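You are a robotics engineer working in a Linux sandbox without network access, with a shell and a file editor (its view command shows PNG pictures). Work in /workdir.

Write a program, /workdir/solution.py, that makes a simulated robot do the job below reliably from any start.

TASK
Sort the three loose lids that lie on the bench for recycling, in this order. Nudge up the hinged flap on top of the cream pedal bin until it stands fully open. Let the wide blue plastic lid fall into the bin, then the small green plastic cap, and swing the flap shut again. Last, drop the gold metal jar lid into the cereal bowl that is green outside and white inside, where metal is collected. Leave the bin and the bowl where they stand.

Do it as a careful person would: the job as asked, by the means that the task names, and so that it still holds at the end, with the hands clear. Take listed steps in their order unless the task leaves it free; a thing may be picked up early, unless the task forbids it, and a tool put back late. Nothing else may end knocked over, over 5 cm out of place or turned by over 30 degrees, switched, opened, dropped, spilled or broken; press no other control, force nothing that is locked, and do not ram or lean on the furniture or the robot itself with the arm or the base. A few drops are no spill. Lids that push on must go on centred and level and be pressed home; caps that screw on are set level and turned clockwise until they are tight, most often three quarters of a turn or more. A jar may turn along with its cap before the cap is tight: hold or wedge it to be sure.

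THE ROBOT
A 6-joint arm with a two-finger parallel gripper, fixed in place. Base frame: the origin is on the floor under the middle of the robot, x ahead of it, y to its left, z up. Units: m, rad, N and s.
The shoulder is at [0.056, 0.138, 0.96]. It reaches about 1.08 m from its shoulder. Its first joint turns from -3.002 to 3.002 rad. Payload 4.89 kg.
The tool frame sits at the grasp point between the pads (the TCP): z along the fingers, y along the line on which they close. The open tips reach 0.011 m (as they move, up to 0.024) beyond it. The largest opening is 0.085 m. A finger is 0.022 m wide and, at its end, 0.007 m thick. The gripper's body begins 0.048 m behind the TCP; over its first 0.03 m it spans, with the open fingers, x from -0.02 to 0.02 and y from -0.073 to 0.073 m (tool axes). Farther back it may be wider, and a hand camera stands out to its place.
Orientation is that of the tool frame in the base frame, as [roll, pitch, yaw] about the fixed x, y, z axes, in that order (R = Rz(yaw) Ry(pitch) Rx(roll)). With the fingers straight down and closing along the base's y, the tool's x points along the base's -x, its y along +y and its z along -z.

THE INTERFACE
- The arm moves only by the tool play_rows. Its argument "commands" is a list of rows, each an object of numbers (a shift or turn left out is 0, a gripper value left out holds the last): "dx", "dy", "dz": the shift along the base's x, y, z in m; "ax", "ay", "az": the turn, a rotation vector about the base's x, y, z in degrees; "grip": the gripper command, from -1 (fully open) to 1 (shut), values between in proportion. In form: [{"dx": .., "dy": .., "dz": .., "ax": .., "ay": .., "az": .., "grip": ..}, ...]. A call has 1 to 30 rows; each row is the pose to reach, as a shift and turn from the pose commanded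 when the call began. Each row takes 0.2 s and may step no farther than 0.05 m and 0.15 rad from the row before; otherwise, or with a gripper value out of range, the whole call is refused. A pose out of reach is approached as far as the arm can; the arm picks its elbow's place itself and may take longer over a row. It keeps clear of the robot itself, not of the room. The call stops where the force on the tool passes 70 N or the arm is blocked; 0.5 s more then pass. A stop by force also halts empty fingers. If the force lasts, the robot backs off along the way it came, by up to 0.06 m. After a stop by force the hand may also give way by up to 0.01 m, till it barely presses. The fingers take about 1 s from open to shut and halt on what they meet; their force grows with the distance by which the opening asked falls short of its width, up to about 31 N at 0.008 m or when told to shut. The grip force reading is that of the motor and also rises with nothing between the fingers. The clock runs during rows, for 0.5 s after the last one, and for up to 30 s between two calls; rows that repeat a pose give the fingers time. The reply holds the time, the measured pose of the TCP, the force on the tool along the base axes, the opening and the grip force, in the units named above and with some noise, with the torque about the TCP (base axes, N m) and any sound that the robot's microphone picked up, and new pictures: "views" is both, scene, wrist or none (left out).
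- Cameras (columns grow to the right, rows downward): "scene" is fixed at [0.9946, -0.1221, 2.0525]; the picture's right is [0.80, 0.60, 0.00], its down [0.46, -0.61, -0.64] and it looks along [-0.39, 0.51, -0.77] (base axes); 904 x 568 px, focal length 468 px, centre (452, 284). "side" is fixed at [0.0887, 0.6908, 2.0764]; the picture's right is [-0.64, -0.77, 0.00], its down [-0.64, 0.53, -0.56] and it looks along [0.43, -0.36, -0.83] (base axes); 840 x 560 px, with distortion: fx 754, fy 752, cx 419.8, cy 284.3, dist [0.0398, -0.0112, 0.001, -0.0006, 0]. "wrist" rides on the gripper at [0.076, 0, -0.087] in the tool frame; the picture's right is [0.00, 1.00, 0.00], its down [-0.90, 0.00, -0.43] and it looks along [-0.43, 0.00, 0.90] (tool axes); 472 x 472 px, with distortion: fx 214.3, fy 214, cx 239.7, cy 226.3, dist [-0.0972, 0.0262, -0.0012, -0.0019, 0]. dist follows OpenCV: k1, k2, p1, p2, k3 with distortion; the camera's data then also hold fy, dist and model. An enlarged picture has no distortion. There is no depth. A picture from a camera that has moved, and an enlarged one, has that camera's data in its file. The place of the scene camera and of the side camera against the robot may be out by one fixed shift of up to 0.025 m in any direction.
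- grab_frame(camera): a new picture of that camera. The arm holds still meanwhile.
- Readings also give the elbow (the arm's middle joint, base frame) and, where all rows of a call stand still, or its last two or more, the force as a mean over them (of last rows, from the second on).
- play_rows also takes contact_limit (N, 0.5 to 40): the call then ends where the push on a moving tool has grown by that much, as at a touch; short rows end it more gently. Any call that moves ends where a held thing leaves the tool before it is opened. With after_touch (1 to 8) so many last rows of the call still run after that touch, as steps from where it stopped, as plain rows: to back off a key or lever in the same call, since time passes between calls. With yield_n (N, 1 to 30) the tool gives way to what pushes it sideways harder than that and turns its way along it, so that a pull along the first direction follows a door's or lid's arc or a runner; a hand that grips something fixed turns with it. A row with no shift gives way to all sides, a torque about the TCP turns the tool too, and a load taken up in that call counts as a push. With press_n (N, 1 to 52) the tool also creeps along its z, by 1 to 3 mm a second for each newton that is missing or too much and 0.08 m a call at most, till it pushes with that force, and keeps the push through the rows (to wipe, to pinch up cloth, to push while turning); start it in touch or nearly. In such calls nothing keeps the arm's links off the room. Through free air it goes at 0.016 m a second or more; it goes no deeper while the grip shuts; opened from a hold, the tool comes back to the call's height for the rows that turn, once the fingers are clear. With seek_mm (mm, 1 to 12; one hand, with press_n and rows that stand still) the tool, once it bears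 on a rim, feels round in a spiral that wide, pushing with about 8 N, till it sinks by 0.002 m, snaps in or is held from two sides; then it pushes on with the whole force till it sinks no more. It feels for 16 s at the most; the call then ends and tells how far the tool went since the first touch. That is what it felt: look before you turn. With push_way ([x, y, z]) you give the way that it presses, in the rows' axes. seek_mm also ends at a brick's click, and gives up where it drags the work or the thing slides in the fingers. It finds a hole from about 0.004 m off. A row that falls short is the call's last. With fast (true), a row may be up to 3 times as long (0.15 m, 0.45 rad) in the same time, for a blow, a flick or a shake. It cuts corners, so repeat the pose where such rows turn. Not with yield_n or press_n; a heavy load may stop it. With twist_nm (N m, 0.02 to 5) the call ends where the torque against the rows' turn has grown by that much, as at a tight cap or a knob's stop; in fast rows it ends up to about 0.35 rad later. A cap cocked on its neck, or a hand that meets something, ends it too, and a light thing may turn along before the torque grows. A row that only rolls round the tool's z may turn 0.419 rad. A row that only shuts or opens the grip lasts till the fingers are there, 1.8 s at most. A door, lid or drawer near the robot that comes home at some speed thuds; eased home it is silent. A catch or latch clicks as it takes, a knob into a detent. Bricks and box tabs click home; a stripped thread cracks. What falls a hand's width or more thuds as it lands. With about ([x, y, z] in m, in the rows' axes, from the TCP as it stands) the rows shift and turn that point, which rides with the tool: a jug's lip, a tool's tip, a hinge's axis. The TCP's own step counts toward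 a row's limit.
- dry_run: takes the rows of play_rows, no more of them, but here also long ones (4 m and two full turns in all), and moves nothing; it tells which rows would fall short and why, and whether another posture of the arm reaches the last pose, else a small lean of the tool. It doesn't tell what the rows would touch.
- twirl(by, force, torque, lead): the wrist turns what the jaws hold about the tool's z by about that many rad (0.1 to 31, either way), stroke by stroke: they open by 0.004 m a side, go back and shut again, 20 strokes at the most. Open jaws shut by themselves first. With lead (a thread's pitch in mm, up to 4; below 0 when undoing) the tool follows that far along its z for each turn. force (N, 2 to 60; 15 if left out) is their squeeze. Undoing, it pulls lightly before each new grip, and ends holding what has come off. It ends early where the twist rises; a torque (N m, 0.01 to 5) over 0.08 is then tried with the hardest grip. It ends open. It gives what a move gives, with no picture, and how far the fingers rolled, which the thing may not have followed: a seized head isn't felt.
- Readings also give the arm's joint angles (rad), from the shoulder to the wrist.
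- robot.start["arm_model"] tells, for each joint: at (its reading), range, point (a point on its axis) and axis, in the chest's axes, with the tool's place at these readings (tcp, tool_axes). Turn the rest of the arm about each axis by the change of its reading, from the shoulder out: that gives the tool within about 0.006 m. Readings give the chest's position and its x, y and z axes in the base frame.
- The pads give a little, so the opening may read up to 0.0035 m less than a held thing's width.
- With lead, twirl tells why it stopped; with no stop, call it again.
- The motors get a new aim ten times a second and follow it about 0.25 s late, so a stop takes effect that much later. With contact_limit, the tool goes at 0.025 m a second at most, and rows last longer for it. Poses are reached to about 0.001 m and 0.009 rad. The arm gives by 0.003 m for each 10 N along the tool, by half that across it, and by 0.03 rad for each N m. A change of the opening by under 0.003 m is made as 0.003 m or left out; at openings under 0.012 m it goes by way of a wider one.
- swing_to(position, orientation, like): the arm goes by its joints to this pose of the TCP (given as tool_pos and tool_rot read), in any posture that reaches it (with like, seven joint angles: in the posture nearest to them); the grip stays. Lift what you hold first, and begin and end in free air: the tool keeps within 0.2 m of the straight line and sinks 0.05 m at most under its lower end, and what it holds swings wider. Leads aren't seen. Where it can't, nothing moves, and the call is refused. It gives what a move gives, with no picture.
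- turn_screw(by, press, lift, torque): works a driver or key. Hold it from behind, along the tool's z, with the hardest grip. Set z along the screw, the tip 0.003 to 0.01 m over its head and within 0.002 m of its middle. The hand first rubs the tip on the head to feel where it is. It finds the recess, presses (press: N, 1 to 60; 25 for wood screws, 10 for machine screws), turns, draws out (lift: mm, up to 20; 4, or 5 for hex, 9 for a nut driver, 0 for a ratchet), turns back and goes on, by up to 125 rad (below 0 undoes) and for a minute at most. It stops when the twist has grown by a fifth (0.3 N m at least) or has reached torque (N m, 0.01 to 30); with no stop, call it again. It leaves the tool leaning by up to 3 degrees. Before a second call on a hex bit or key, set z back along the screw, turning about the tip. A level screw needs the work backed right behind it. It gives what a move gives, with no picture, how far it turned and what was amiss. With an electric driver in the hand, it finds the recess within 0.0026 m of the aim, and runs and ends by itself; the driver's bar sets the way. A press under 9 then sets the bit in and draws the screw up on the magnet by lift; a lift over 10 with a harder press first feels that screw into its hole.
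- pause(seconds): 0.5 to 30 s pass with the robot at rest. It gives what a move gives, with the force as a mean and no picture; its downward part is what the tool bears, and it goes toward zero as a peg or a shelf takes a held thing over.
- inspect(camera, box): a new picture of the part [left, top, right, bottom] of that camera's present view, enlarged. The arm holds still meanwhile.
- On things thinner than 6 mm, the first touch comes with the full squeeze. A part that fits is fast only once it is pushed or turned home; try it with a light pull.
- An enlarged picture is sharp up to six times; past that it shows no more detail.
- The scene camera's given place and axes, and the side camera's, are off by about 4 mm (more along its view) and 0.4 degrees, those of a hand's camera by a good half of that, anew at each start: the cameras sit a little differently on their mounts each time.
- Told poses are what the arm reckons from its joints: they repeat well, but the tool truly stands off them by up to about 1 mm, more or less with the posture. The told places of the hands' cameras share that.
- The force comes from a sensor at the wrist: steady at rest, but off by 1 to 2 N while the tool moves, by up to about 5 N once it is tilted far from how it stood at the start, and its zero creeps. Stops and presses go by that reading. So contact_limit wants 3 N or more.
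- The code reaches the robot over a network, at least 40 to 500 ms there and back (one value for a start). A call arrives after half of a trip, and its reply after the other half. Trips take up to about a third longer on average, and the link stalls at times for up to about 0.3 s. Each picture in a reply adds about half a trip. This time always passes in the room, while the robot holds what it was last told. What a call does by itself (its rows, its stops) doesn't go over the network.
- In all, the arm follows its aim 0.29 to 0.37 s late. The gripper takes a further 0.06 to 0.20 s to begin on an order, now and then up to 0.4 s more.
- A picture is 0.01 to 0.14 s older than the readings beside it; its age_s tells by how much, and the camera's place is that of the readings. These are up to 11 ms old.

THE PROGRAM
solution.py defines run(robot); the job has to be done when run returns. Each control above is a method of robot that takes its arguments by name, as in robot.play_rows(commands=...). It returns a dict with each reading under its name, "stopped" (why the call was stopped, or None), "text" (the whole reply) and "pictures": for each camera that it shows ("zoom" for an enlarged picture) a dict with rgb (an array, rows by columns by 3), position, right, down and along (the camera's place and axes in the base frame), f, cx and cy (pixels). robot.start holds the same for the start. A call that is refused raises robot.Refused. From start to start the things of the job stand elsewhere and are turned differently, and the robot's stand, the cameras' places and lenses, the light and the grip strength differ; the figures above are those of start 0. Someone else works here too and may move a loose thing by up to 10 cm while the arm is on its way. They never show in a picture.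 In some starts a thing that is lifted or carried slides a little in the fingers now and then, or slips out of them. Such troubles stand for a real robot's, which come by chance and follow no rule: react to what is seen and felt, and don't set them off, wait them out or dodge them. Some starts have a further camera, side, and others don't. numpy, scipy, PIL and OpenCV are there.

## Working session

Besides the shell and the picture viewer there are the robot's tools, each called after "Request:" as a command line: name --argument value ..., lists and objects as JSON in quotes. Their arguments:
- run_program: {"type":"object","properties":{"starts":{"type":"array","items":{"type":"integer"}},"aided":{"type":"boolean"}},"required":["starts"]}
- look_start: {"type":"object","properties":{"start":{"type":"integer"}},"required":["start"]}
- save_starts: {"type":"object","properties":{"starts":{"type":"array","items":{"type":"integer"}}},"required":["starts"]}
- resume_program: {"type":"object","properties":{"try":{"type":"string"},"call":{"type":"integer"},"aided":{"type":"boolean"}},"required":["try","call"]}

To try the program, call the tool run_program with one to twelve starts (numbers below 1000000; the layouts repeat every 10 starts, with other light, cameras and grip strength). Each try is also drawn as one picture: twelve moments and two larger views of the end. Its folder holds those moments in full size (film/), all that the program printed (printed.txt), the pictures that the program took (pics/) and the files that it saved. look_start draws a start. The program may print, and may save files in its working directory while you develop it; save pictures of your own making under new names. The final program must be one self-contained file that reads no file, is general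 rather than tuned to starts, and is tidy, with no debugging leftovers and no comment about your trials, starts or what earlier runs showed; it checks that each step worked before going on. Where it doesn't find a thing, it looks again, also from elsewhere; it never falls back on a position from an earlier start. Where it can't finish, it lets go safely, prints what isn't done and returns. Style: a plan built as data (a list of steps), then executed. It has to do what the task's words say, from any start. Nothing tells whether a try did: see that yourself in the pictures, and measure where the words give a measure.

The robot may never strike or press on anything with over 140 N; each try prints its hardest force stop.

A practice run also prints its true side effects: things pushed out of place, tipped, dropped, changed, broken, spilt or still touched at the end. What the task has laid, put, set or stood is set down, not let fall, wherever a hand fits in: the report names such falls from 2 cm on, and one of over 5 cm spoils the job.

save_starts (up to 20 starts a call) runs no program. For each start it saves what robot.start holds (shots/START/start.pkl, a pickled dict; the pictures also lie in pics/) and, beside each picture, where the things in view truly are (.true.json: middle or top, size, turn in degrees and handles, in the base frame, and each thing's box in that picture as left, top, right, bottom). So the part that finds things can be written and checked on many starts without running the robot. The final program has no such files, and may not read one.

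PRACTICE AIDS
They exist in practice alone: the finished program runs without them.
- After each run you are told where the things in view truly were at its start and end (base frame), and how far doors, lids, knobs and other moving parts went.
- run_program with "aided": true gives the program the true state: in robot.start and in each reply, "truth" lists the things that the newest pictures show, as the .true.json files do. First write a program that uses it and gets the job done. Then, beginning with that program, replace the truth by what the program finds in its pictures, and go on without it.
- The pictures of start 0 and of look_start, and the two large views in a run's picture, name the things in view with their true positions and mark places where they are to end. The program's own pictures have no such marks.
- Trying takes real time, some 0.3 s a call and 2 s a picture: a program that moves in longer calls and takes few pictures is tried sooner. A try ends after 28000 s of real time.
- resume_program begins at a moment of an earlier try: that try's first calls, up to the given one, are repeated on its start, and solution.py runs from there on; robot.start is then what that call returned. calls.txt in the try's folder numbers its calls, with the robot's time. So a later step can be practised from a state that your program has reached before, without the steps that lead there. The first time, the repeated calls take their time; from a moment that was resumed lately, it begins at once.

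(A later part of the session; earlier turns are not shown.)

```bash
cd /workdir && ls && md5sum solution.py solution_v6.py && cat build.sh && wc -l src/* && cat src/00_head.py src/10_geometry.py src/20_room.py
```

```text
a.txt
aided_job.py
b.txt
build.sh
data.py
debug.py
dl.py
ed.py
ff.py
firstviews.pkl
firstviews.py
fp.py
good_dev_012.py
holdstat.py
holdstat2.py
ib.py
inb.py
inb2.py
inb3.py
inb4.py
kin0.py
lib.py
lib0.py
m.py
meas.py
mont.py
near.py
o1.txt
o2.txt
pics
plot.py
probe_hold.py
probe_lift.py
runs
shots
slips.py
slips2.py
snapm.py
solution.py
solution_v5.py
solution_v6.py
src
src_v1
src_v2
src_v3
src_v4
src_v5
src_v6
start0
stress.py
stress2.py
stress3.py
stress4.py
stress5.py
stress6.py
stress7.py
stress8.py
stress9.py
t.py
tb.py
tb2.py
tc.py
tcarry.py
tcl.py
tcl2.py
tcl3.py
tcl4.py
tcl5.py
te.py
te2.py
te3.py
te4.py
tf.py
tf2.py
tg.py
tg2.py
tg3.py
tg4.py
tg5.py
tg6.py
tg7.py
tg8.py
tl.py
tm.py
tm2.py
to.py
tools_show.py
tp.py
tsides.py
tw.py
ud.py
ud2.py
v
33d05232226310bfd66222e8c808c384  solution.py
33d05232226310bfd66222e8c808c384  solution_v6.py
#!/bin/bash
cd /workdir; cat src/*.py > solution.py; [ -n "$1" ] && cat debug.py >> solution.py; [ "$1" = s ] && cat stress.py >> solution.py; python3 -c "import solution" && wc -l solution.py
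   44 src/00_head.py
  143 src/10_geometry.py
  158 src/20_room.py
   90 src/30_hand.py
  139 src/40_view.py
   83 src/42_bin.py
   80 src/44_lids.py
   51 src/50_moves.py
  102 src/52_grasp.py
  143 src/54_scout.py
  246 src/60_job.py
 1279 total
"""Sorts three lids: two into the pedal bin, whose flap is opened and shut by its tab, and one into the bowl.

Things are found by fitting their known shapes to the pictures: roughly with the fixed cameras, then closely with
the hand camera just before each use. PLAN, at the end, lists the steps; each one checks its result.
"""

import itertools
import math
from collections import defaultdict, namedtuple
from contextlib import contextmanager
from functools import cached_property

import cv2
import numpy as np
from scipy.ndimage import median_filter
from scipy.spatial.transform import Rotation, Slerp

UP = np.array([0.0, 0.0, 1.0])
FULL_OPENING, FINGER_HALF_WIDTH = 0.085, 0.011
HAND_CAMERA = np.array([0.076, 0.0, -0.087])
BENCH_HEIGHTS = np.arange(0.72, 1.01, 0.06)

# Shapes of the things, in m and degrees; heights count from the bench top.
BIN_RADIUS, BIN_HEIGHT, BIN_FLOOR, FOOT_HEIGHT, BAND_HEIGHT = 0.123, 0.3465, 0.035, 0.025, 0.0095
DOME_RING, DOME_ROUNDING = 0.09, 0.0325
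HINGE_BACK, HINGE_HEIGHT, FLAP_OPEN = 0.126, 0.349, 94.0
Plate = namedtuple("Plate", "reach half_width height")
TAB, PEDAL = Plate(0.144, 0.039, 0.354), Plate(0.173, 0.046, 0.03)
BOWL_RADIUS, BOWL_HEIGHT, BOWL_FLOOR = 0.074, 0.068, 0.008
BOWL_WALL = ((0.073, 0.066), (0.069, 0.052), (0.063, 0.038), (0.054, 0.025), (0.042, 0.013))  # (radius, height)
Lid = namedtuple("Lid", "name colour diameter height sure_score")
BLUE_LID = Lid("blue lid", "blue", 0.066, 0.026, 0.42)
GREEN_CAP = Lid("green cap", "green", 0.037, 0.018, 0.42)
GOLD_LID = Lid("gold lid", "gold", 0.061, 0.014, 0.33)


class Trouble(Exception):
    """A step did not go as planned; it may be tried again."""


class Missing(Trouble):
    """A thing was looked for everywhere and not seen."""


# ---------------------------------------------------------------- geometry

def unit(v):
    v = np.asarray(v, float)
    return v / np.linalg.norm(v, axis=-1, keepdims=True)


def dot(a, b):
    return np.sum(a * b, axis=-1)


def level(angle):
    """Level unit vectors that point along the given bearings."""
    angle = np.asarray(angle, float)
    return np.stack([np.cos(angle), np.sin(angle), np.zeros_like(angle)], -1)


def bearing(v):
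    return math.atan2(v[1], v[0])


def flat_distance(a, b):
    return float(np.hypot(a[0] - b[0], a[1] - b[1]))


def turn(axis, degrees):
    return Rotation.from_rotvec(np.multiply.outer(degrees, unit(axis)), degrees=True).as_matrix()


def tool_frame(z, x):
    """Tool axes as columns, with the fingers along z and the hand camera toward x."""
    z = unit(z)
    x = unit(x - z * dot(x, z)[..., None])
    return np.stack([x, np.cross(z, x), z], -1)


def leaning(outward, lean, roll=0.0):
    """Fingers down, leant outward and rolled from having the camera on the robot's side."""
    z = -UP * math.cos(math.radians(lean)) + outward * math.sin(math.radians(lean))
    return turn(z, roll) @ tool_frame(z, -outward - UP)


def to_cylinder(points, centre, axis, radius, half_length):
    """Signed distance of points from a solid cylinder."""
    offset = points - centre
    along = offset @ axis
    radial = np.sqrt(np.maximum(dot(offset, offset) - along ** 2, 0)) - radius
    axial = np.abs(along) - half_length
    outside = np.hypot(np.maximum(radial, 0), np.maximum(axial, 0))
    return outside + np.minimum(np.maximum(radial, axial), 0)


def tip_reach(opening):
    """How far the finger tips stand beyond the TCP; they swing forward as they shut."""
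    return math.sqrt(0.057 ** 2 - (opening / 2 - 0.005) ** 2) - 0.0322


class Arm:
    """Closed-form kinematics for the posture that the arm starts in, and its bulk as balls."""

    # Joint ranges that stay off the robot's own body and away from singular postures.
    LOW = np.array([-1.6, -0.72, 0.30, 0.0, 0.25, -3.0])
    HIGH = np.array([1.5, 1.60, 2.65, 4.6, 2.62, 3.0])
    # Turned to the left, the elbow cannot lean far back, for the robot's mast: (first joints, least second joints).
    MAST = ((0.3, 0.5, 0.65, 0.9, 1.5), (-0.72, -0.42, -0.30, -0.24, -0.19))
    FINGER_BALLS, HAND_BALLS = 8, 16

    def __init__(self, start):
        model, chest = start["arm_model"], np.array(start["chest position"])
        point, axis = np.array(model["point"]) + chest, np.array(model["axis"])
        tcp = np.array(model["tcp"]) + chest

        def in_plane(v):
            return np.linalg.norm(v - axis[1] * (v @ axis[1]))

        self.base = point[0]
        self.hand = (tcp - point[5]) @ axis[6]
        wrist = tcp - axis[6] * self.hand
        self.upper, self.fore = in_plane(point[3] - point[1]), in_plane(point[4] - point[3])
        self.neck, self.offset = in_plane(wrist - point[4]), (wrist - self.base) @ axis[1]

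    def outward(self, point):
        """The level direction in which the arm stretches to reach the point."""
        span = max(flat_distance(point, self.base), 2 * self.offset)
        return level(bearing(point - self.base) - math.asin(self.offset / span))

    def joints(self, pos, rot):
        """Joint angles for TCP poses; one out of reach gets a straight elbow."""
        z, x = rot[..., 2], rot[..., 0]
        wrist = pos - z * self.hand - self.base
        span = np.maximum(np.hypot(wrist[..., 0], wrist[..., 1]), self.offset)
        pan = np.arctan2(wrist[..., 1], wrist[..., 0]) - np.arcsin(self.offset / span)
        out, left = level(pan), level(pan + np.pi / 2)
        neck = unit(np.cross(left, z) + 1e-9)
        end = wrist + neck * self.neck
        far, high = dot(end, out), end[..., 2]
        cosine = (far ** 2 + high ** 2 - self.upper ** 2 - self.fore ** 2) / (2 * self.upper * self.fore)
        elbow = np.arccos(np.clip(cosine, -1, 1))
        lift = np.arctan2(far, high) - np.arctan2(self.fore * np.sin(elbow), self.upper + self.fore * np.cos(elbow))
        pitch = lift + elbow + np.arctan2(-neck[..., 2], -dot(neck, out))
        yaw = np.arccos(np.clip(dot(z, left), -1, 1))
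        roll = np.arctan2(dot(np.cross(neck, x), z), dot(neck, x))
        return np.stack([pan, lift, elbow, pitch, yaw, roll], -1)

    def chain(self, q):
        """The arm's sideways axis, elbow, forearm end and wrist, and the TCP's place and axes."""
        out, left = level(q[..., 0]), level(q[..., 0] + np.pi / 2)
        lift, elbow, pitch, yaw, roll = (q[..., i, None] for i in range(1, 6))
        bend = self.base + self.upper * (out * np.sin(lift) + UP * np.cos(lift))
        end = bend + self.fore * (out * np.sin(lift + elbow) + UP * np.cos(lift + elbow))
        neck = -out * np.cos(pitch - lift - elbow) - UP * np.sin(pitch - lift - elbow)
        wrist = end + left * self.offset - neck * self.neck
        z = left * np.cos(yaw) + np.cross(neck, left) * np.sin(yaw)
        x = neck * np.cos(roll) + np.cross(z, neck) * np.sin(roll)
        return left, bend, end, wrist, wrist + z * self.hand, np.stack([x, np.cross(z, x), z], -1)

    def pose(self, q):
        return self.chain(q)[-2:]

    def excess(self, q, spare=0.0):
        """By how much the joints leave their usable ranges, narrowed by spare."""
        at_mast = np.maximum(np.interp(q[..., 0], *self.MAST) + spare - q[..., 1], 0)
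        return at_mast + np.sum(np.maximum(self.LOW + spare - q, 0) + np.maximum(q + spare - self.HIGH, 0), -1)

    def balls(self, q, opening):
        """Centres and radii of balls that cover the fingers, the hand and the links, in that order."""
        left, bend, end, wrist, pos, rot = self.chain(q)
        tip, half = tip_reach(opening), opening / 2
        finger = [(half + 0.003, tip - 0.009, 0.011), (half + 0.005, tip - 0.028, 0.013),
                  (half + 0.014, tip - 0.050, 0.019), (0.030 + half / 2, -0.072, 0.024)]
        hand = np.array([(0, side * y, z, r) for y, z, r in finger for side in (-1, 1)] + [
            (0, 0, -0.085, 0.036), (0, 0, -0.120, 0.044), (0, 0, -0.160, 0.044), (0, 0, -0.200, 0.046),
            (0, 0, -0.260, 0.054), (0.083, 0, -0.101, 0.025), (0.056, 0, -0.116, 0.014), (-0.050, 0, -0.115, 0.030)])
        side = left * self.offset
        links = [(wrist, 0.05), ((wrist + end + side) / 2, 0.046), (end + side, 0.056), (end + side / 2, 0.046),
                 (end - side / 6, 0.056), (bend + side * 1.1, 0.078), (bend + side * 0.3, 0.07),
                 (bend * 0.75 + self.base * 0.25 + side, 0.06)]
        links += [(bend + (end - bend) * t, 0.055) for t in (0.15, 0.32, 0.49, 0.66, 0.83)]
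        centres = np.concatenate([pos[..., None, :] + hand[:, :3] @ np.swapaxes(rot, -1, -2),
                                  np.stack([centre for centre, _ in links], -2)], -2)
        return centres, np.concatenate([hand[:, 3], [radius for _, radius in links]])


# ---------------------------------------------------------------- the room and ways through it

class Bin(namedtuple("Bin", "x y z yaw")):
    """The pedal bin: the middle of its foot, and the bearing of its tab."""

    @property
    def foot(self):
        return np.array(self[:3])

    @property
    def front(self):
        return level(self.yaw)

    @property
    def axis(self):
        return np.cross(self.front, UP)

    def on_flap(self, front, side, height, angle=0.0):
        """Where a point of the shut flap gets to when the flap is opened by angle."""
        hinge = self.foot - self.front * HINGE_BACK + UP * HINGE_HEIGHT
        shut = np.multiply.outer(front, self.front) + np.multiply.outer(side, self.axis) + np.multiply.outer(height, UP)
        return hinge + (self.foot + shut - hinge) @ turn(self.axis, angle).T


class Room:
    """What is known about where things stand, and how far the arm is from them."""

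    CLUTTER_HEIGHT = 0.11

    def __init__(self):
        self.bench = BENCH_HEIGHTS[0]  # until the bin is found
        self.bin = None
        self.flap = 0.0
        self.bowl = None

    def in_bowl(self, point):
        return self.bowl is not None and flat_distance(point, self.bowl) < 0.045

    def ground(self, point):
        return self.bench + BOWL_FLOOR * self.in_bowl(point)

    def to_bin(self, points, flap=None):
        b, angle = self.bin, self.flap if flap is None else flap
        normal = turn(b.axis, angle) @ UP
        return np.minimum.reduce([
            to_cylinder(points, b.foot + UP * BIN_HEIGHT / 2, UP, BIN_RADIUS, BIN_HEIGHT / 2),
            to_cylinder(points, b.on_flap(0, 0, 0.354, angle), normal, BIN_RADIUS, 0.009),
            to_cylinder(points, b.on_flap(0, 0, 0.370, angle), normal, 0.105, 0.012),
            to_cylinder(points, b.on_flap(0.13, 0, TAB.height, angle), b.axis, 0.014, TAB.half_width),
            to_cylinder(points, b.foot + b.front * 0.13 + UP * 0.025, UP, 0.06, 0.025)])

    def to_bowl(self, points):
        offset = points - self.bowl
        radial = np.hypot(offset[..., 0], offset[..., 1])
        return np.minimum.reduce([np.hypot(radial - r, offset[..., 2] - h) for r, h in BOWL_WALL]) - 0.003

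    def gaps(self, centres, radii, floor, flap=None):
        """Each ball's distance from the bin, the bowl and a level that lies floor above the bench."""
        distance = centres[..., 2] - self.bench - floor
        if self.bin is not None:
            distance = np.minimum(distance, self.to_bin(centres, flap))
        if self.bowl is not None:
            distance = np.minimum(distance, self.to_bowl(centres))
        return distance - radii


class Planner:
    """Finds joint paths that keep the arm clear of the room."""

    WANTED_GAP, LEAST_GAP = 0.04, 0.02
    EFFORT = np.array([1.0, 1.0, 0.7, 0.4, 0.4, 0.15])

    def __init__(self, arm, room):
        self.arm, self.room = arm, room
        self.random = np.random.default_rng(0)

    def gap(self, q, opening, floor=Room.CLUTTER_HEIGHT, load=0.0):
        """The arm's least distance from the room; load is the radius of what it holds."""
        centres, radii = self.arm.balls(q, opening)
        gap = self.room.gaps(centres, radii, floor).min(-1)
        if load:
            held = centres[..., :2, :].mean(-2)
            gap = np.minimum(gap, self.room.gaps(held, load, floor - load))
        return gap

    def usable(self, pose, opening, least=0.025, floor=Room.CLUTTER_HEIGHT, load=0.0):
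        q = self.arm.joints(*pose)
        return self.arm.excess(q) == 0 and self.gap(q, opening, floor, load) >= least

    def first_usable(self, poses, opening, load=0.0):
        return next((pose for pose in poses if self.usable(pose, opening, load=load)), None)

    @staticmethod
    def curve(points, count):
        """Samples of the Bezier curves with the given control points."""
        order = points.shape[-2] - 1
        t = np.linspace(0, 1, count)[:, None]
        weights = np.hstack([math.comb(order, i) * t ** i * (1 - t) ** (order - i) for i in range(order + 1)])
        return weights @ points

    def bend(self, ends, lift, freedom, to_joints, cost):
        """Joints along a curve between the ends, whose inner control points are lifted, then moved to cost least."""
        best = np.linspace(*ends, 5)
        best[1:4] += lift
        for spread in np.geomspace(0.5, 0.03, 16):
            tries = np.repeat(best[None], 60, 0)
            tries[1:, 1:4] += self.random.normal(0, spread, (59, 3, 6)) * freedom
            ranked = tries[np.argsort(cost(to_joints(self.curve(tries, 32))))]
            finalists = np.array([ranked[0], ranked[:3].mean(0), ranked[:8].mean(0)])
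            best = finalists[np.argmin(cost(to_joints(self.curve(finalists, 32))))]
        return to_joints(self.curve(best, 160))

    def route(self, start, goal, opening, load=0.0):
        """A smooth joint path between two poses.

        A load is lifted before it is carried across, and kept over the line between them and as level as it starts.
        """
        arm = self.arm
        ends = np.array([arm.joints(*start), arm.joints(*goal)])
        end_gap = self.gap(ends, opening, load=load).min() - 0.002
        line = (goal[0] - start[0])[:2]

        def cost(q):
            gap = self.gap(q, opening, load=load)
            tight, too_tight = np.maximum(self.WANTED_GAP - gap, 0), np.maximum(self.LEAST_GAP + 0.006 - gap, 0)
            toll = 900 * tight ** 2 + 300 * too_tight + 60 * arm.excess(q)
            if load:
                pos, rot = arm.pose(q)
                over = (pos - start[0])[..., :2]
                risen = np.clip((pos[..., 2] - goal[0][2]) / 0.05 + 1, 0, 1)
                aside = over - np.clip(over @ line / max(line @ line, 1e-6), 0, risen)[..., None] * line
                toll += 100 * dot(aside, aside) + 3 * (1 - rot[..., 2, :] @ start[1][2])
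            steps = np.linalg.norm(np.diff(q, axis=-2) * self.EFFORT, axis=-1)
            return np.sqrt(31 * dot(steps, steps)) + 15 * dot(steps, toll[..., 1:] + toll[..., :-1])

        def from_space(points):
            turns = Rotation.from_rotvec(points[..., 3:].reshape(-1, 3)).as_matrix()
            return arm.joints(points[..., :3], turns.reshape(points.shape[:-1] + (3, 3)) @ start[1])

        def ways():
            if load:
                twist = Rotation.from_matrix(goal[1] @ start[1].T).as_rotvec()
                poses, freedom = np.block([[start[0], np.zeros(3)], [goal[0], twist]]), [0.2, 0.2, 0.4, 0, 0, 1]
                for lift in (0.35, 0.0):
                    yield self.bend(poses, [0, 0, lift, 0, 0, 0], freedom, from_space, cost), self.LEAST_GAP
            else:
                yield np.linspace(*ends, 160), self.WANTED_GAP
            to_upright = (np.array([0, -0.2, 1.2, 2.6, 0, 0]) - ends.mean(0)) * [0, 1, 1, 1, 0, 0]
            for share in (0.0, 0.6, 1.0):
                yield self.bend(ends, share * to_upright, 1.0, np.asarray, cost), self.LEAST_GAP

        for q, least in ways():
            if (self.gap(q, opening, load=load).min() >= min(least, end_gap) and np.abs(np.diff(q, axis=0)).max() < 0.2
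                    and arm.excess(q).max() <= arm.excess(ends).max() + 0.01):
                return q
        raise Trouble("no clear way for the arm")
```

```bash
cd /workdir && cat src/30_hand.py src/50_moves.py src/52_grasp.py
```

```text
# ---------------------------------------------------------------- moving the robot

class Hand:
    """The robot's controls, in terms of poses in the base frame."""

    def __init__(self, robot, planner):
        self.robot, self.planner, self.arm = robot, planner, planner.arm
        self.load = 0.0  # the radius of what is held
        self.last_held_at = None
        self.asked_opening = FULL_OPENING
        self.note(robot.start)

    def note(self, reply):
        self.reply = reply
        self.pos = np.array(reply["tool_pos"], float)
        self.rot = Rotation.from_euler("xyz", reply["tool_rot"]).as_matrix()
        self.opening = float(np.clip(reply["width"], 0, FULL_OPENING))
        if self.load:
            self.last_held_at = self.pos
            if self.opening < self.asked_opening + 0.004 or "left the tool" in (reply["stopped"] or ""):
                self.load = 0.0

    @property
    def joints(self):
        return self.arm.joints(self.pos, self.rot)

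    def row(self, pos, rot):
        values = [*(pos - self.pos), *Rotation.from_matrix(rot @ self.rot.T).as_rotvec(degrees=True)]
        return dict(zip(("dx", "dy", "dz", "ax", "ay", "az"), map(float, values)))

    def follow(self, poses, step=0.035, **guard):
        """Goes through the poses at up to step a row. Tells whether the last one was reached without a stop."""
        places = np.array([self.pos] + [pos for pos, _ in poses])
        turns = Rotation.from_matrix([self.rot] + [rot for _, rot in poses])
        lengths = np.maximum(np.linalg.norm(np.diff(places, axis=0), axis=1) / step,
                             (turns[1:] * turns[:-1].inv()).magnitude() / min(0.13, 5 * step))
        marks = np.concatenate([[0], np.cumsum(lengths + 1e-6)])
        times = np.linspace(0, marks[-1], math.ceil(marks[-1]) + 1)[1:]
        rots = Slerp(marks, turns)(times).as_matrix()
        stops = np.column_stack([np.interp(times, marks, places[:, i]) for i in range(3)])
        for part in np.array_split(np.arange(len(times)), math.ceil(len(times) / 23)):
            self.note(self.robot.play_rows(commands=[self.row(stops[i], rots[i]) for i in part], **guard))
            if self.reply["stopped"] or np.linalg.norm(self.pos - stops[part[-1]]) > 0.012:
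                return False
        return True

    def move(self, poses, step=0.035, **guard):
        load = self.load
        arrived = self.follow(poses, step, **guard)
        if load and not self.load:
            raise Trouble("it slipped out of the fingers")
        if not arrived:
            raise Trouble("the arm stopped short: %s" % (self.reply["stopped"] or "out of reach"))

    def travel(self, pose):
        """Goes to the pose by a planned way."""
        path = self.planner.route((self.pos, self.rot), pose, self.opening, self.load)
        self.move(list(zip(*self.arm.pose(path[1:]))), 0.03 if self.load else 0.035)

    def attitudes(self, place):
        """Ways to hold the load at the place: turned along with the arm or otherwise, and at first not tipped."""
        outward = self.arm.outward(place)
        swing = math.degrees(bearing(outward) - bearing(self.arm.outward(self.pos)))
        for tip, yaw in itertools.product((0, 8, 16, 30, -15, 45, -30), (0, 20, -20, 45, -45, 90, -90, 135, -135, 180)):
            yield turn(np.cross(outward, UP), tip) @ turn(UP, swing + yaw) @ self.rot

    @contextmanager
    def venture(self, back, height=0.0):
        """Whatever happens within, the hand then draws back along its fingers and rises to at least the height."""
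        try:
            yield
        finally:
            clear, rot = self.pos - self.rot[:, 2] * back, self.rot
            above = clear + UP * max(height - clear[2], 0)
            if not self.follow([(clear, rot), (above, rot)], 0.015):
                self.follow([(above, rot)], 0.015, contact_limit=10)

    def set_opening(self, opening):
        self.load, self.asked_opening = 0.0, float(np.clip(opening, 0, FULL_OPENING))
        self.note(self.robot.play_rows(commands=[{"grip": 1 - 2 * self.asked_opening / FULL_OPENING}]))

    def rest(self, seconds=0.6):
        """Holds still, and returns the mean force on the tool meanwhile."""
        self.note(self.robot.pause(seconds=seconds))
        return np.array(self.reply.get("mean force", self.reply["force"]), float)

    def heard(self, sound):
        return any(line.startswith("heard") and sound in line for line in self.reply["text"].splitlines())


# ---------------------------------------------------------------- the fingers at the flap's tab

class Fork(namedtuple("Fork", "bin raising side slant_shut slant_open dip_shut dip_open roll_open")):
    """The half-open fingers lying loosely above and below the flap's tab, with the hand camera outermost.

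    They come in along the hinge from one side and turn with the flap. To spare the wrist they may be slanted
    toward the hinge, dipped against the flap's plane and rolled less than the flap, by degrees that change
    evenly from shut to open. These may be arrays, which stand for several forks at once. However it is rolled,
    the finger that pushes, the lower one when raising, stays on the tab and just off the flap's rim.
    """

    OPENING = 0.038
    BACK = 0.065  # drawn back this far, the fingers are clear of the flap

    def pose(self, angle, back=0.0):
        b, share = self.bin, np.clip(angle / FLAP_OPEN, 0, 1)
        slant = self.slant_shut + share * (self.slant_open - self.slant_shut)
        dip = self.dip_shut + share * (self.dip_open - self.dip_shut)
        roll = share * self.roll_open
        square = tool_frame(np.multiply.outer(self.side, b.axis), b.front)
        rot = turn(b.axis, angle + roll) @ turn(b.front, self.side * dip) @ turn(UP, -self.side * slant) @ square
        sideways, askew = np.cos(np.radians(slant)), np.abs(np.sin(np.radians(roll)))
        off_the_wall = 0.0095 + FINGER_HALF_WIDTH * sideways - 0.0004 * np.minimum(slant, 0)
        front = BIN_RADIUS + off_the_wall - 0.003 * share + (0.016 if self.raising else -0.02) * askew
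        tips = b.on_flap(front, -0.012 * self.side * sideways, TAB.height - 0.006 * askew, angle)
        return tips - rot[..., 2] * (tip_reach(self.OPENING) + back), rot

    def arc(self, start, end):
        return [self.pose(angle) for angle in np.linspace(start, end, 2 + int(abs(end - start) / 2))]


def choose_fork(arm, room, raising):
    """The fork that the arm can keep up most easily over the flap's whole swing."""
    options = np.array(list(itertools.product(
        (1, -1), (-10, 0, 15, 30, 50, 70), (-10, 0, 15, 30, 45), (-15, 0, 15), (-15, 0, 15), (0, -12, -24))), float)
    forks = Fork(room.bin, raising, *options.T)
    stages = [(0, Fork.BACK), *((angle, 0) for angle in np.linspace(-2, FLAP_OPEN + 7, 9)), (FLAP_OPEN, Fork.BACK)]
    q = np.stack([arm.joints(*forks.pose(*stage)) for stage in stages], 1)
    smooth = np.abs(np.diff(q, axis=1)).max((1, 2)) < 0.7
    reachable = smooth & (arm.excess(q, spare=0.04).max(1) == 0)
    skew = np.abs(options) @ [0, 0.02, 0.01, 0.04, 0.03, 0.015] + (options[:, 1] < 0)
    cost = skew + np.abs(q[..., 4] - np.pi / 2).max(1)
    for i in sorted(np.flatnonzero(reachable), key=lambda i: cost[i]):
        centres, radii = arm.balls(q[i], Fork.OPENING)
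        gaps = [room.gaps(balls, radii, Room.CLUTTER_HEIGHT, np.clip(angle, 0, FLAP_OPEN))
                for balls, (angle, _) in zip(centres, stages)]
        if np.min(np.array(gaps)[:, Arm.FINGER_BALLS:]) > 0.006:
            return Fork(room.bin, raising, *options[i])
    raise Trouble("the arm cannot follow the flap's tab")


# ---------------------------------------------------------------- the fingers at a lid

class Grasp(namedtuple("Grasp", "place width closing tilt play straight_down")):
    """Fingers that close on a lid's middle along a level line, about which they may be tilted.

    They open by play more than the lid's width, and come in straight down or along their own length.
    """

    BACK = 0.06  # the length of that last stretch
    RISE = 0.16  # and of the descent before it

    @property
    def opening(self):
        return min(self.width + self.play, FULL_OPENING)

    @property
    def rot(self):
        line = level(self.closing)
        return turn(line, self.tilt) @ tool_frame(-UP, np.cross(UP, line))

    @property
    def way_in(self):
        return -UP if self.straight_down else self.rot[:, 2]

    def pose(self, back=0.0, rise=0.0):
        rot = self.rot
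        pads = self.place + UP * (FINGER_HALF_WIDTH * abs(rot[2, 0]) + rise) - self.way_in * back
        return pads - rot[:, 2] * (tip_reach(self.width) - 0.008), rot


class Clutter:
    """What stands round a lid: all space that no view shows to have bare ground, or the lid, behind it."""

    WANTED_GAP = 0.012

    def __init__(self, lid, sighting, views):
        self.bench, self.distance_maps = views[0].bench, []
        for view in views:
            outline = sighting.place + 1.15 * (lid_outline(view, lid, sighting.place, sighting.axis) - sighting.place)
            corners = cv2.convexHull(view.project(outline).round().astype(np.int32))
            clear = cv2.medianBlur(cv2.fillConvexPoly(view.tints["bare"].astype(np.uint8), corners, 1), 5)
            self.distance_maps.append((view, cv2.distanceTransform(clear, cv2.DIST_L2, 5) / view.focal[0]))

    def distance(self, points):
        return np.max([view.at(points, image) * ((points - view.eye) @ view.axes[2])
                       for view, image in self.distance_maps], 0)

    def met_by(self, centres, radii):
        """How much of it the balls may meet. A single view tells no heights: its things are taken to be low."""
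        count, distance = len(self.distance_maps), self.distance(centres)
        if count == 1:
            distance = np.maximum(distance, self.distance(centres * [1, 1, 0] + UP * self.bench))
        nearness = np.maximum(1 - distance / (radii + self.WANTED_GAP), 0)
        lowness = np.exp(-np.maximum(centres[..., 2] - radii - self.bench, 0) / (0.04 * count))
        return 0.3 * count ** 2 * dot(nearness, lowness)


def choose_grasp(planner, lid, sighting, clutter, lean, failed):
    """A grasp that keeps off the bin, the bowl and the clutter round the lid.

    It should lean outward by about lean, give the hand camera a steep view and be unlike those that failed.
    """
    arm, room = planner.arm, planner.room
    wanted = leaning(arm.outward(sighting.place), lean)[:, 2]
    failed = [old.rot for old in failed if flat_distance(old.place, sighting.place) < 0.02]
    stages = [(0, 0), (Grasp.BACK / 2, 0), (Grasp.BACK, 0), (Grasp.BACK, Grasp.RISE / 2), (Grasp.BACK, Grasp.RISE)]

    def dislike(grasp):
        rot = grasp.rot
        flatness = 1 + unit(rot @ (UP * 0.04 - HAND_CAMERA))[2]
        likeness = sum(np.exp(-np.linalg.norm(rot - old) / 0.8) for old in failed)
        return (1.5 * (np.linalg.norm(rot[:, 2] - wanted) + max(flatness - 0.35, 0) + likeness)
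                + 30 * (0.02 - grasp.play) + 0.1 * (not grasp.straight_down))

    def risk(grasp):
        q = arm.joints(*map(np.array, zip(*(grasp.pose(*stage) for stage in stages))))
        if arm.excess(q, spare=0.03).max() > 0 or np.abs(np.diff(q, axis=0)).max() > 0.7:
            return np.inf
        centres, radii = arm.balls(q, grasp.opening)
        body, carried = slice(Arm.FINGER_BALLS, None), centres[2:, :2].mean(1)
        gap = min(room.gaps(centres, radii, -1.0).min(), room.gaps(carried, 0.4 * lid.diameter, -1.0).min())
        if (room.gaps(centres[:, body], radii[body], 0.0).min() < 0.003 or gap < -0.012
                or planner.gap(q[-1], grasp.opening) < Planner.LEAST_GAP):
            return np.inf
        in_the_way = clutter.met_by(centres[:3, :Arm.HAND_BALLS], radii[:Arm.HAND_BALLS]).max()
        return in_the_way + 100 * max(0.012 - gap, 0) + abs(q[0, 5]) / 40

    if sighting.on_edge:
        lines = [((lid.height, lid.diameter)[i % 2], bearing(sighting.axis) + i * np.pi / 2) for i in range(4)]
    else:
        lines = [(lid.diameter, closing) for closing in np.radians(np.arange(0, 360, 12))]
    options = itertools.product(lines, range(-54, 55, 18), (0.02, 0.011), (True, False))
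    grasps = [Grasp(sighting.place, *line, *rest) for line, *rest in options]
    best, least = None, np.inf
    for cost, grasp in sorted(zip(map(dislike, grasps), grasps), key=lambda pair: pair[0]):
        if cost < least and (cost := cost + risk(grasp)) < least:
            best, least = grasp, cost
    if best is None:
        raise Trouble("the %s lies where the hand cannot take it" % lid.name)
    return best
```

```bash
cd /workdir && cat src/54_scout.py src/60_job.py; cat tcarry.py
```

```text
# ---------------------------------------------------------------- looking for things

class Scout:
    """Finds things: a glimpse in any view gives a lead, and a close look with the hand camera settles it."""

    CLEAR_SIGHT = unit([-0.2, 0.0, 1.0])  # in tool axes: well inside the hand camera's view, and past the fingers

    def __init__(self, hand):
        self.hand, self.robot, self.planner = hand, hand.robot, hand.planner
        self.arm, self.room = hand.arm, hand.planner.room
        self.last_seen = {}
        self.look_alikes = defaultdict(list)  # places of what resembled a lid while the lid lay elsewhere

    def view(self, camera="wrist"):
        return View(self.robot.grab_frame(camera=camera)["pictures"][camera], self.room.bench)

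    def view_from(self, poses):
        """The hand camera's view from the first of the poses that the arm can take, if any."""
        pose = self.planner.first_usable(poses, self.hand.opening, self.hand.load)
        if pose is None:
            return None
        self.hand.travel(pose)
        return self.view()

    def look_at(self, target, distance, slants=(0, 12, 24, 36, 48), asides=(0, 45, -45, 90, -90)):
        """A view of the target, clear of the bin and if possible of the bowl, at the first slant that will do."""
        room, outward = self.room, self.arm.outward(target)
        sights = [leaning(turn(UP, aside) @ outward, slant)[:, 2] for slant in slants for aside in asides]
        if room.bowl is not None and not room.in_bowl(target):
            sights.sort(key=lambda s: flat_distance(target + s * BOWL_HEIGHT / s[2], room.bowl) < BOWL_RADIUS + 0.025)

        def poses():
            for sight in sights:
                if room.to_bin(target - np.outer(np.linspace(0.3, 1, 12), sight * distance)).min() > 0.01:
                    for roll, lean in itertools.product((0, 50, -50, 100, -100), (0, 15, 30)):
                        rot = leaning(outward, lean, roll)
                        if sight @ rot @ self.CLEAR_SIGHT > 0.95:
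                            yield target - sight * distance - rot @ HAND_CAMERA, rot

        return self.view_from(poses())

    def look_from_sides(self, target):
        """Slanted views of the target from the left and from the right, as far as they can be had."""
        views = (self.look_at(target, 0.35, (28, 36, 20, 45), side * np.array([90, 65, 40])) for side in (1, -1))
        return [view for view in views if view]

    def look_at_bin(self, foot):
        room = self.room
        if room.bin is None or flat_distance(foot, room.bin) > 0.015:
            room.bin, room.bench = Bin(*foot, room.bin.yaw if room.bin else 0.0), foot[2]
        stands = ((30, 0.17, 0.53), (30, 0.14, 0.52), (30, 0.21, 0.53), (40, 0.17, 0.53), (40, 0.25, 0.53))
        return self.view_from((foot - level(bearing(foot)) * short + UP * height, leaning(self.arm.outward(foot), lean))
                              for lean, short, height in stands)

    def sweep(self):
        """Views from as high as the hand is, with the whole arm turned to either side."""
        home = self.hand.joints
        return (self.view_from([self.arm.pose(home + [pan, 0, 0, 0, 0, 0])]) for pan in (-0.4, 0.4, -0.8, 0.8))

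    def survey(self, place):
        """Views from high over the place and its surroundings."""
        outward = level(bearing(place))
        for out, left in ((0, 0), (0.22, 0), (0.1, -0.25), (0.1, 0.25), (0.3, -0.25), (0.3, 0.25), (0.1, -0.5)):
            spot = place + outward * out + np.cross(UP, outward) * left
            yield self.look_at(np.array([*spot[:2], self.room.bench]), 0.46)

    def search(self, name, known, further_views, spot, look, likely, sure):
        """Looks closely at the known place, then at what any camera shows now, then at what the further views show.

        Returns the first sighting that is sure, or else the best that is more than likely, and its view.
        """
        def best_first(*views):
            sightings = (s for view in views if view for s in spot(view) if s.score >= likely)
            return sorted(sightings, key=lambda s: -s.score)

        def batches():
            yield [] if known is None else [known]
            yield [s.place for s in best_first(*map(self.view, self.robot.start["pictures"]))]
            for view in further_views():
                yield [s.place for s in best_first(view)]

        tried, best, best_score = [], None, (2 * likely + sure) / 3
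        for leads in batches():
            while leads:
                place = leads.pop(0)
                if all(flat_distance(place, old) > 0.035 for old in tried):
                    tried.append(place)
                    view = look(place)
                    sightings = best_first(view)
                    for sighting in sightings:
                        if sighting.score > best_score and flat_distance(sighting.place, place) <= 0.035:
                            best, best_score = (sighting, view), sighting.score
                    if best_score >= sure:
                        return best
                    leads = [s.place for s in sightings] + leads
        if best is None:
            raise Missing("the %s is nowhere to be seen" % name)
        return best

    def find_bin(self):
        """Places the bin, and tells from its mouth whether the flap is up."""
        room, known = self.room, self.room.bin
        sighting, view = self.search("bin", known and known.foot, self.sweep, spot_bin, self.look_at_bin, 0.4, 0.42)
        shut = mouth_darkness(view, sighting.place) < 0.5
        if known and np.linalg.norm(sighting.place - known.foot) < 0.015:
            room.bin = Bin(*(sighting.place + 2 * known.foot) / 3, known.yaw)
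        else:
            room.bin = spot_front(view, sighting.place, shut)
        room.bench, room.flap = room.bin.z, 0.0 if shut else FLAP_OPEN

    def find_bowl(self):
        room = self.room
        sighting, _ = self.search("bowl", room.bowl, lambda: self.survey(room.bin.foot), spot_bowl,
                                  lambda foot: self.look_at(foot + UP * 0.05, 0.3, (36, 45, 24, 54)), 0.3, 0.33)
        room.bowl = sighting.place

    def sees_in_bin(self, lid):
        view = self.look_at(self.room.bin.foot + UP * BIN_HEIGHT, 0.17, (0, 12))
        return view is not None and lies_in_bin(view, lid, self.room.bin)

    def sightings(self, lid, view):
        """What may be the lid in the view; where a look-alike stands, only what surely is."""
        return [s for s in spot_lid(view, lid, self.room) if s.score >= lid.sure_score
                or all(flat_distance(s.place, other) > 0.05 for other in self.look_alikes[lid])]

    def find_lid(self, lid):
        """A sighting of the lid from above, and its view."""
        near, seen = self.last_seen.get(lid), []
        middle = (self.room.bin.foot + self.room.bowl) / 2 if near is None else near

        def spot(view):
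            sightings = self.sightings(lid, view)
            seen.extend(s.place for s in sightings)
            return sightings

        sighting, view = self.search(lid.name, near, lambda: self.survey(middle), spot,
                                     lambda place: self.look_at(place, 0.35), 0.2, lid.sure_score)
        self.last_seen[lid] = sighting.place
        if sighting.score >= lid.sure_score:
            self.look_alikes[lid] += [place for place in seen if flat_distance(place, sighting.place) > 0.08]
        return sighting, view


# ---------------------------------------------------------------- the job

class Job:
    """The steps of the job. Each checks its result, raises Trouble if it is amiss, and can then be taken again."""

    def __init__(self, robot):
        self.arm, self.room = Arm(robot.start), Room()
        self.planner = Planner(self.arm, self.room)
        self.hand = Hand(robot, self.planner)
        self.scout = Scout(self.hand)
        self.grasp = None  # the latest
        self.failed_grasps = []
        self.reached_for = set()
        self.gripped = None  # the lid that was last in the fingers
        self.doubts = []

    def rise(self):
        """Straight up from the starting pose, and the hand camera tipped toward the bench."""
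        hand = self.hand
        tops = (hand.pos + UP * height for height in np.arange(0.2, 0, -0.02))
        top = next((top for top in tops if self.arm.excess(self.arm.joints(top, hand.rot)) == 0), hand.pos)
        hand.move([(top, hand.rot)])
        hand.move([(top, leaning(self.arm.outward(top), 30))])

    def find_things(self):
        self.scout.find_bin()
        self.scout.find_bowl()

    # The flap

    def sight_tab(self):
        """Corrects the bin's height by its shut tab, or the flap's angle by its raised one."""
        room, view = self.room, self.scout.view()
        found, score = (spot_open_tab if room.flap else spot_shut_tab)(view, room.bin)
        if score < 0.2:
            raise Trouble("the flap's tab is not where it should be")
        if room.flap:
            room.flap = found
        else:
            room.bin = room.bin._replace(z=room.bin.z + 0.6 * found)

    @contextmanager
    def fork_on_tab(self, raising):
        """Slips the fingers round the tab, and off it again afterwards."""
        hand, room = self.hand, self.room
        fork = choose_fork(self.arm, room, raising)
        hand.set_opening(Fork.OPENING)
        hand.travel(fork.pose(room.flap, Fork.BACK))
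        self.sight_tab()
        fork = fork._replace(bin=room.bin)
        hand.move([fork.pose(room.flap, Fork.BACK)], 0.01)
        with hand.venture(Fork.BACK):
            hand.move([fork.pose(room.flap)], 0.004, contact_limit=4)
            yield fork

    def open_flap(self):
        hand, room = self.hand, self.room
        self.scout.find_bin()
        with self.fork_on_tab(raising=True) as fork:
            nearly = FLAP_OPEN - 1
            for start, end, step in ((0, 10, 0.008), (10, 85, 0.016), (85, nearly, 0.007)):
                if room.flap < end:
                    hand.move(fork.arc(max(start, room.flap), end), step)
            room.flap = FLAP_OPEN
            stop = self.feel_for_stop(fork, nearly)
            hand.move([fork.pose(stop - 2)], 0.005)
        self.sight_tab()
        if room.flap < FLAP_OPEN - 3:
            raise Trouble("the flap did not stay fully open")

    def feel_for_stop(self, fork, start):
        """Nudges the flap on by half a degree at a time, and returns the fork's angle when it pushes back."""
        free = self.hand.rest()
        for angle in np.arange(start + 0.5, FLAP_OPEN + 7, 0.5):
            self.hand.move([fork.pose(angle)])
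            if (free - self.hand.rest()) @ turn(fork.bin.axis, angle) @ UP > 1.7:
                return angle
        raise Trouble("the flap's stop was not felt")

    def shut_flap(self):
        room = self.room
        self.scout.find_bin()
        if room.flap:
            with self.fork_on_tab(raising=False) as fork:
                for start, end, step in ((room.flap, 65, 0.008), (65, 9, 0.016), (9, 0, 0.003)):
                    self.hand.move(fork.arc(start, end), step)
                room.flap = 0.0
            self.sight_tab()

    # The lids

    def pick(self, lid, lean, sighting, view):
        """Comes down to the lid, looks again from close by, and takes it if it still lies as it did.

        A lid that was missed or dropped may lie among other things, so these are first seen from the sides too.
        """
        hand, views = self.hand, [view]
        if lid in self.reached_for:
            views += self.scout.look_from_sides(sighting.place)
        self.reached_for.add(lid)
        try:
            for _ in range(3):
                clutter = Clutter(lid, sighting, views)
                self.grasp = grasp = choose_grasp(self.planner, lid, sighting, clutter, lean, self.failed_grasps)
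                above = grasp.pose(Grasp.BACK, Grasp.RISE)
                hand.set_opening(grasp.opening)
                hand.travel(above)
                with hand.venture(0.0 if grasp.straight_down else Grasp.BACK, above[0][2]):
                    hand.move([grasp.pose(Grasp.BACK)], 0.005, contact_limit=6)
                    closer = max(self.scout.sightings(lid, self.scout.view()), key=lambda s: s.score, default=None)
                    if closer is None or closer.score < 0.25:
                        raise Trouble("the %s is no longer in front of the hand" % lid.name)
                    if closer.agrees(sighting):
                        self.close_on(lid, grasp._replace(place=closer.place), closer.on_edge)
                        break
                    sighting = closer
            if not hand.load:
                raise Trouble("the %s did not come up with the hand" % lid.name)
        except Trouble:
            if self.grasp:
                self.failed_grasps.append(self.grasp)
            raise

    def close_on(self, lid, grasp, on_edge):
        """Feels for the ground beside a flat lid, lifts the tips by as much as they swing forward, and grips."""
        hand = self.hand
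        hand.move([grasp.pose(Grasp.BACK)], 0.01)
        if not (hand.follow([grasp.pose(0.007)], 0.004, contact_limit=5)
                and hand.follow([grasp.pose(0 if on_edge else -0.028)], 0.002, contact_limit=5)):
            swing = (tip_reach(grasp.width) - tip_reach(grasp.opening)) * grasp.rot[:, 2] @ grasp.way_in
            hand.move([(hand.pos - grasp.way_in * (swing + 0.003), hand.rot)], 0.005)
        hand.set_opening(grasp.width - 0.014)
        if abs(hand.opening - grasp.width) > 0.005:
            missed = hand.opening
            hand.set_opening(grasp.opening)
            raise Trouble("the fingers closed to %.3f m, not on the %s" % (missed, lid.name))
        hand.load, hand.last_held_at, self.gripped = lid.diameter / 2, hand.pos, lid

    def into_bin(self, lid):
        hand, room = self.hand, self.room
        if not hand.load:
            hand.set_opening(FULL_OPENING)
            fell_at_bin = self.gripped is lid and flat_distance(hand.last_held_at, room.bin) < BIN_RADIUS + 0.02
            if fell_at_bin and self.scout.sees_in_bin(lid):
                return
            try:
                self.pick(lid, 54, *self.scout.find_lid(lid))
            except Missing:
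                if not fell_at_bin:
                    raise
                self.doubts.append("the %s fell over the bin, and is seen neither in it nor on the bench" % lid.name)
                return
        mouth = room.bin.foot + room.bin.front * 0.02 + UP * BIN_HEIGHT
        view = self.scout.view_from((mouth + UP * height, rot)
                                    for rot in hand.attitudes(mouth) for height in (0.06, 0.08, 0.1))
        if view is None or mouth_darkness(view, room.bin.foot) < 0.6:
            self.scout.find_bin()
            raise Trouble("the bin's mouth is not under the hand")
        hand.set_opening(FULL_OPENING)
        landed = hand.heard("thud")
        hand.rest(1.0)
        if not (landed or hand.heard("thud")):
            raise Trouble("the %s was not heard to land" % lid.name)

    def into_bowl(self, lid):
        hand, room = self.hand, self.room
        if not hand.load:
            hand.set_opening(FULL_OPENING)
            self.scout.find_bowl()
            sighting, view = self.scout.find_lid(lid)
            if room.in_bowl(sighting.place):
                return
            self.pick(lid, 25, sighting, view)
        opening = min(hand.opening + 0.012, FULL_OPENING)
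        for rot, height in itertools.product(hand.attitudes(room.bowl), (0.04, 0.05, 0.06, 0.07, 0.085)):
            above, inside = (room.bowl + UP * 0.2, rot), (room.bowl + UP * height, rot)
            if self.planner.usable(above, opening) and self.planner.usable(inside, opening, least=0.005, floor=0):
                break
        else:
            raise Trouble("the hand cannot reach into the bowl")
        hand.travel(above)
        bowl, = spot_bowl(self.scout.view())
        if bowl.score < 0.27 or flat_distance(bowl.place, room.bowl) > 0.015:  # moved, or hidden by the lid
            self.scout.find_bowl()
            if flat_distance(room.bowl, above[0]) > 0.015:
                raise Trouble("the bowl has been moved")
            hand.travel(above)
        self.set_down(inside, opening)
        hand.set_opening(FULL_OPENING)
        self.scout.last_seen[lid] = room.bowl
        self.scout.find_bowl()
        if not room.in_bowl(self.scout.find_lid(lid)[0].place):
            raise Trouble("the %s is not in the bowl" % lid.name)

    def set_down(self, pose, opening):
        """Lowers what is held to the pose, or until it touches, lets go and comes back up."""
        hand = self.hand
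        with hand.venture(0.0, hand.pos[2]):
            hand.follow([pose], 0.005, contact_limit=5)
            hand.set_opening(opening)

    def let_go(self):
        """Puts a lid that is still held back where it was taken from."""
        if self.hand.load:
            grasp = self.grasp
            self.hand.travel(grasp.pose(0, Grasp.BACK + Grasp.RISE))
            self.set_down(grasp.pose(0, -0.01), grasp.opening)


Step = namedtuple("Step", "words action things", defaults=[()])
PLAN = [
    Step("raise the hand", Job.rise),
    Step("find the bin and the bowl", Job.find_things),
    Step("open the flap fully", Job.open_flap),
    Step("let the blue lid fall into the bin", Job.into_bin, [BLUE_LID]),
    Step("let the green cap fall into the bin", Job.into_bin, [GREEN_CAP]),
    Step("shut the flap", Job.shut_flap),
    Step("drop the gold lid into the bowl", Job.into_bowl, [GOLD_LID]),
]
LET_GO = Step("let go safely", Job.let_go)
TRIES = 8


def run(robot):
    job = Job(robot)

    def succeeds(step):
        for _ in range(TRIES):
            try:
                step.action(job, *step.things)
                return True
            except (Trouble, robot.Refused) as trouble:
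                print("Trying to %s: %s." % (step.words, trouble))
                job.hand.rest(2.0)
        return False

    not_done = list(PLAN)
    while not_done and succeeds(not_done[0]):
        not_done.pop(0)
    if not_done:
        succeeds(LET_GO)
        print("Not done: %s." % "; ".join(step.words for step in not_done))
    if job.doubts:
        print("Not confirmed: %s." % "; ".join(job.doubts))
    if not (not_done or job.doubts):
        print("All steps are done.")
import data,sys
exec(open('lib.py').read())
class Fake:
    def __init__(s,st): s.start=st
class Free:
    def met_by(s,c,r): return np.zeros(len(c))
seen=set()
for name,p,tr,_,st in data.starts(range(10)):
    n=name.split('_')[0]
    if n in seen: continue
    seen.add(n)
    job=Job(Fake(st)); room,hand=job.room,job.hand
    c=np.array(tr['bin']['centre']); room.bench=.9; room.bin=Bin(c[0],c[1],.9,bearing(np.array(tr['flap']['handles'][0])-c)); room.flap=94.
    room.bowl=np.array([*tr['bowl']['centre'][:2],.9])
    inward=level(np.radians(tr['green']['yaw']+90))
    for lid in (GREEN_CAP,BLUE_LID):
      p=np.array(tr[lid.colour]['centre']); row=[]
      for lean in map(int,sys.argv[1:]):
        g=choose_grasp(job.planner,lid,Sighting(p,1),Free(),lean,[])
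        hand.pos,hand.rot=g.pose(Grasp.BACK,Grasp.RISE); hand.opening=lid.diameter; hand.load=lid.diameter/2
        mouth=room.bin.foot+room.bin.front*.02+UP*BIN_HEIGHT
        goal=job.planner.first_usable(((mouth+UP*h,rot) for rot in hand.attitudes(mouth) for h in (.06,.08,.1)),hand.opening,hand.load)
        try: q=job.planner.route((hand.pos,hand.rot),goal,hand.opening,hand.load)
        except Exception as e: row.append('%d: %s'%(lean,e)); continue
        pos,rot=job.arm.pose(q); tip=np.degrees(np.arccos(np.clip(rot[:,2,:]@hand.rot[2],-1,1)))
        dl=np.maximum(np.linalg.norm(np.diff(pos,axis=0),axis=1)/.03,(Rotation.from_matrix(rot[1:])*Rotation.from_matrix(rot[:-1]).inv()).magnitude()/.13)*.2
        out=np.hypot(*(pos[1:]-room.bin.foot)[:,:2].T)>.10
        depth=(pos[1:]-np.array(tr['green']['centre']))@inward
        row.append('%2d/%3d: t %.1f out %.1f tip end %2.0f, at rim %2.0f, mean %2.0f, fwd %.2f top %.2f'%(lean,g.tilt,dl.sum(),dl[out].sum(),tip[-1],tip[1:][out][-1],np.average(tip[1:][out],weights=dl[out]),-depth.min(),pos[:,2].max()-.9))
      print(n,lid.colour[0],' | '.join(row))
```

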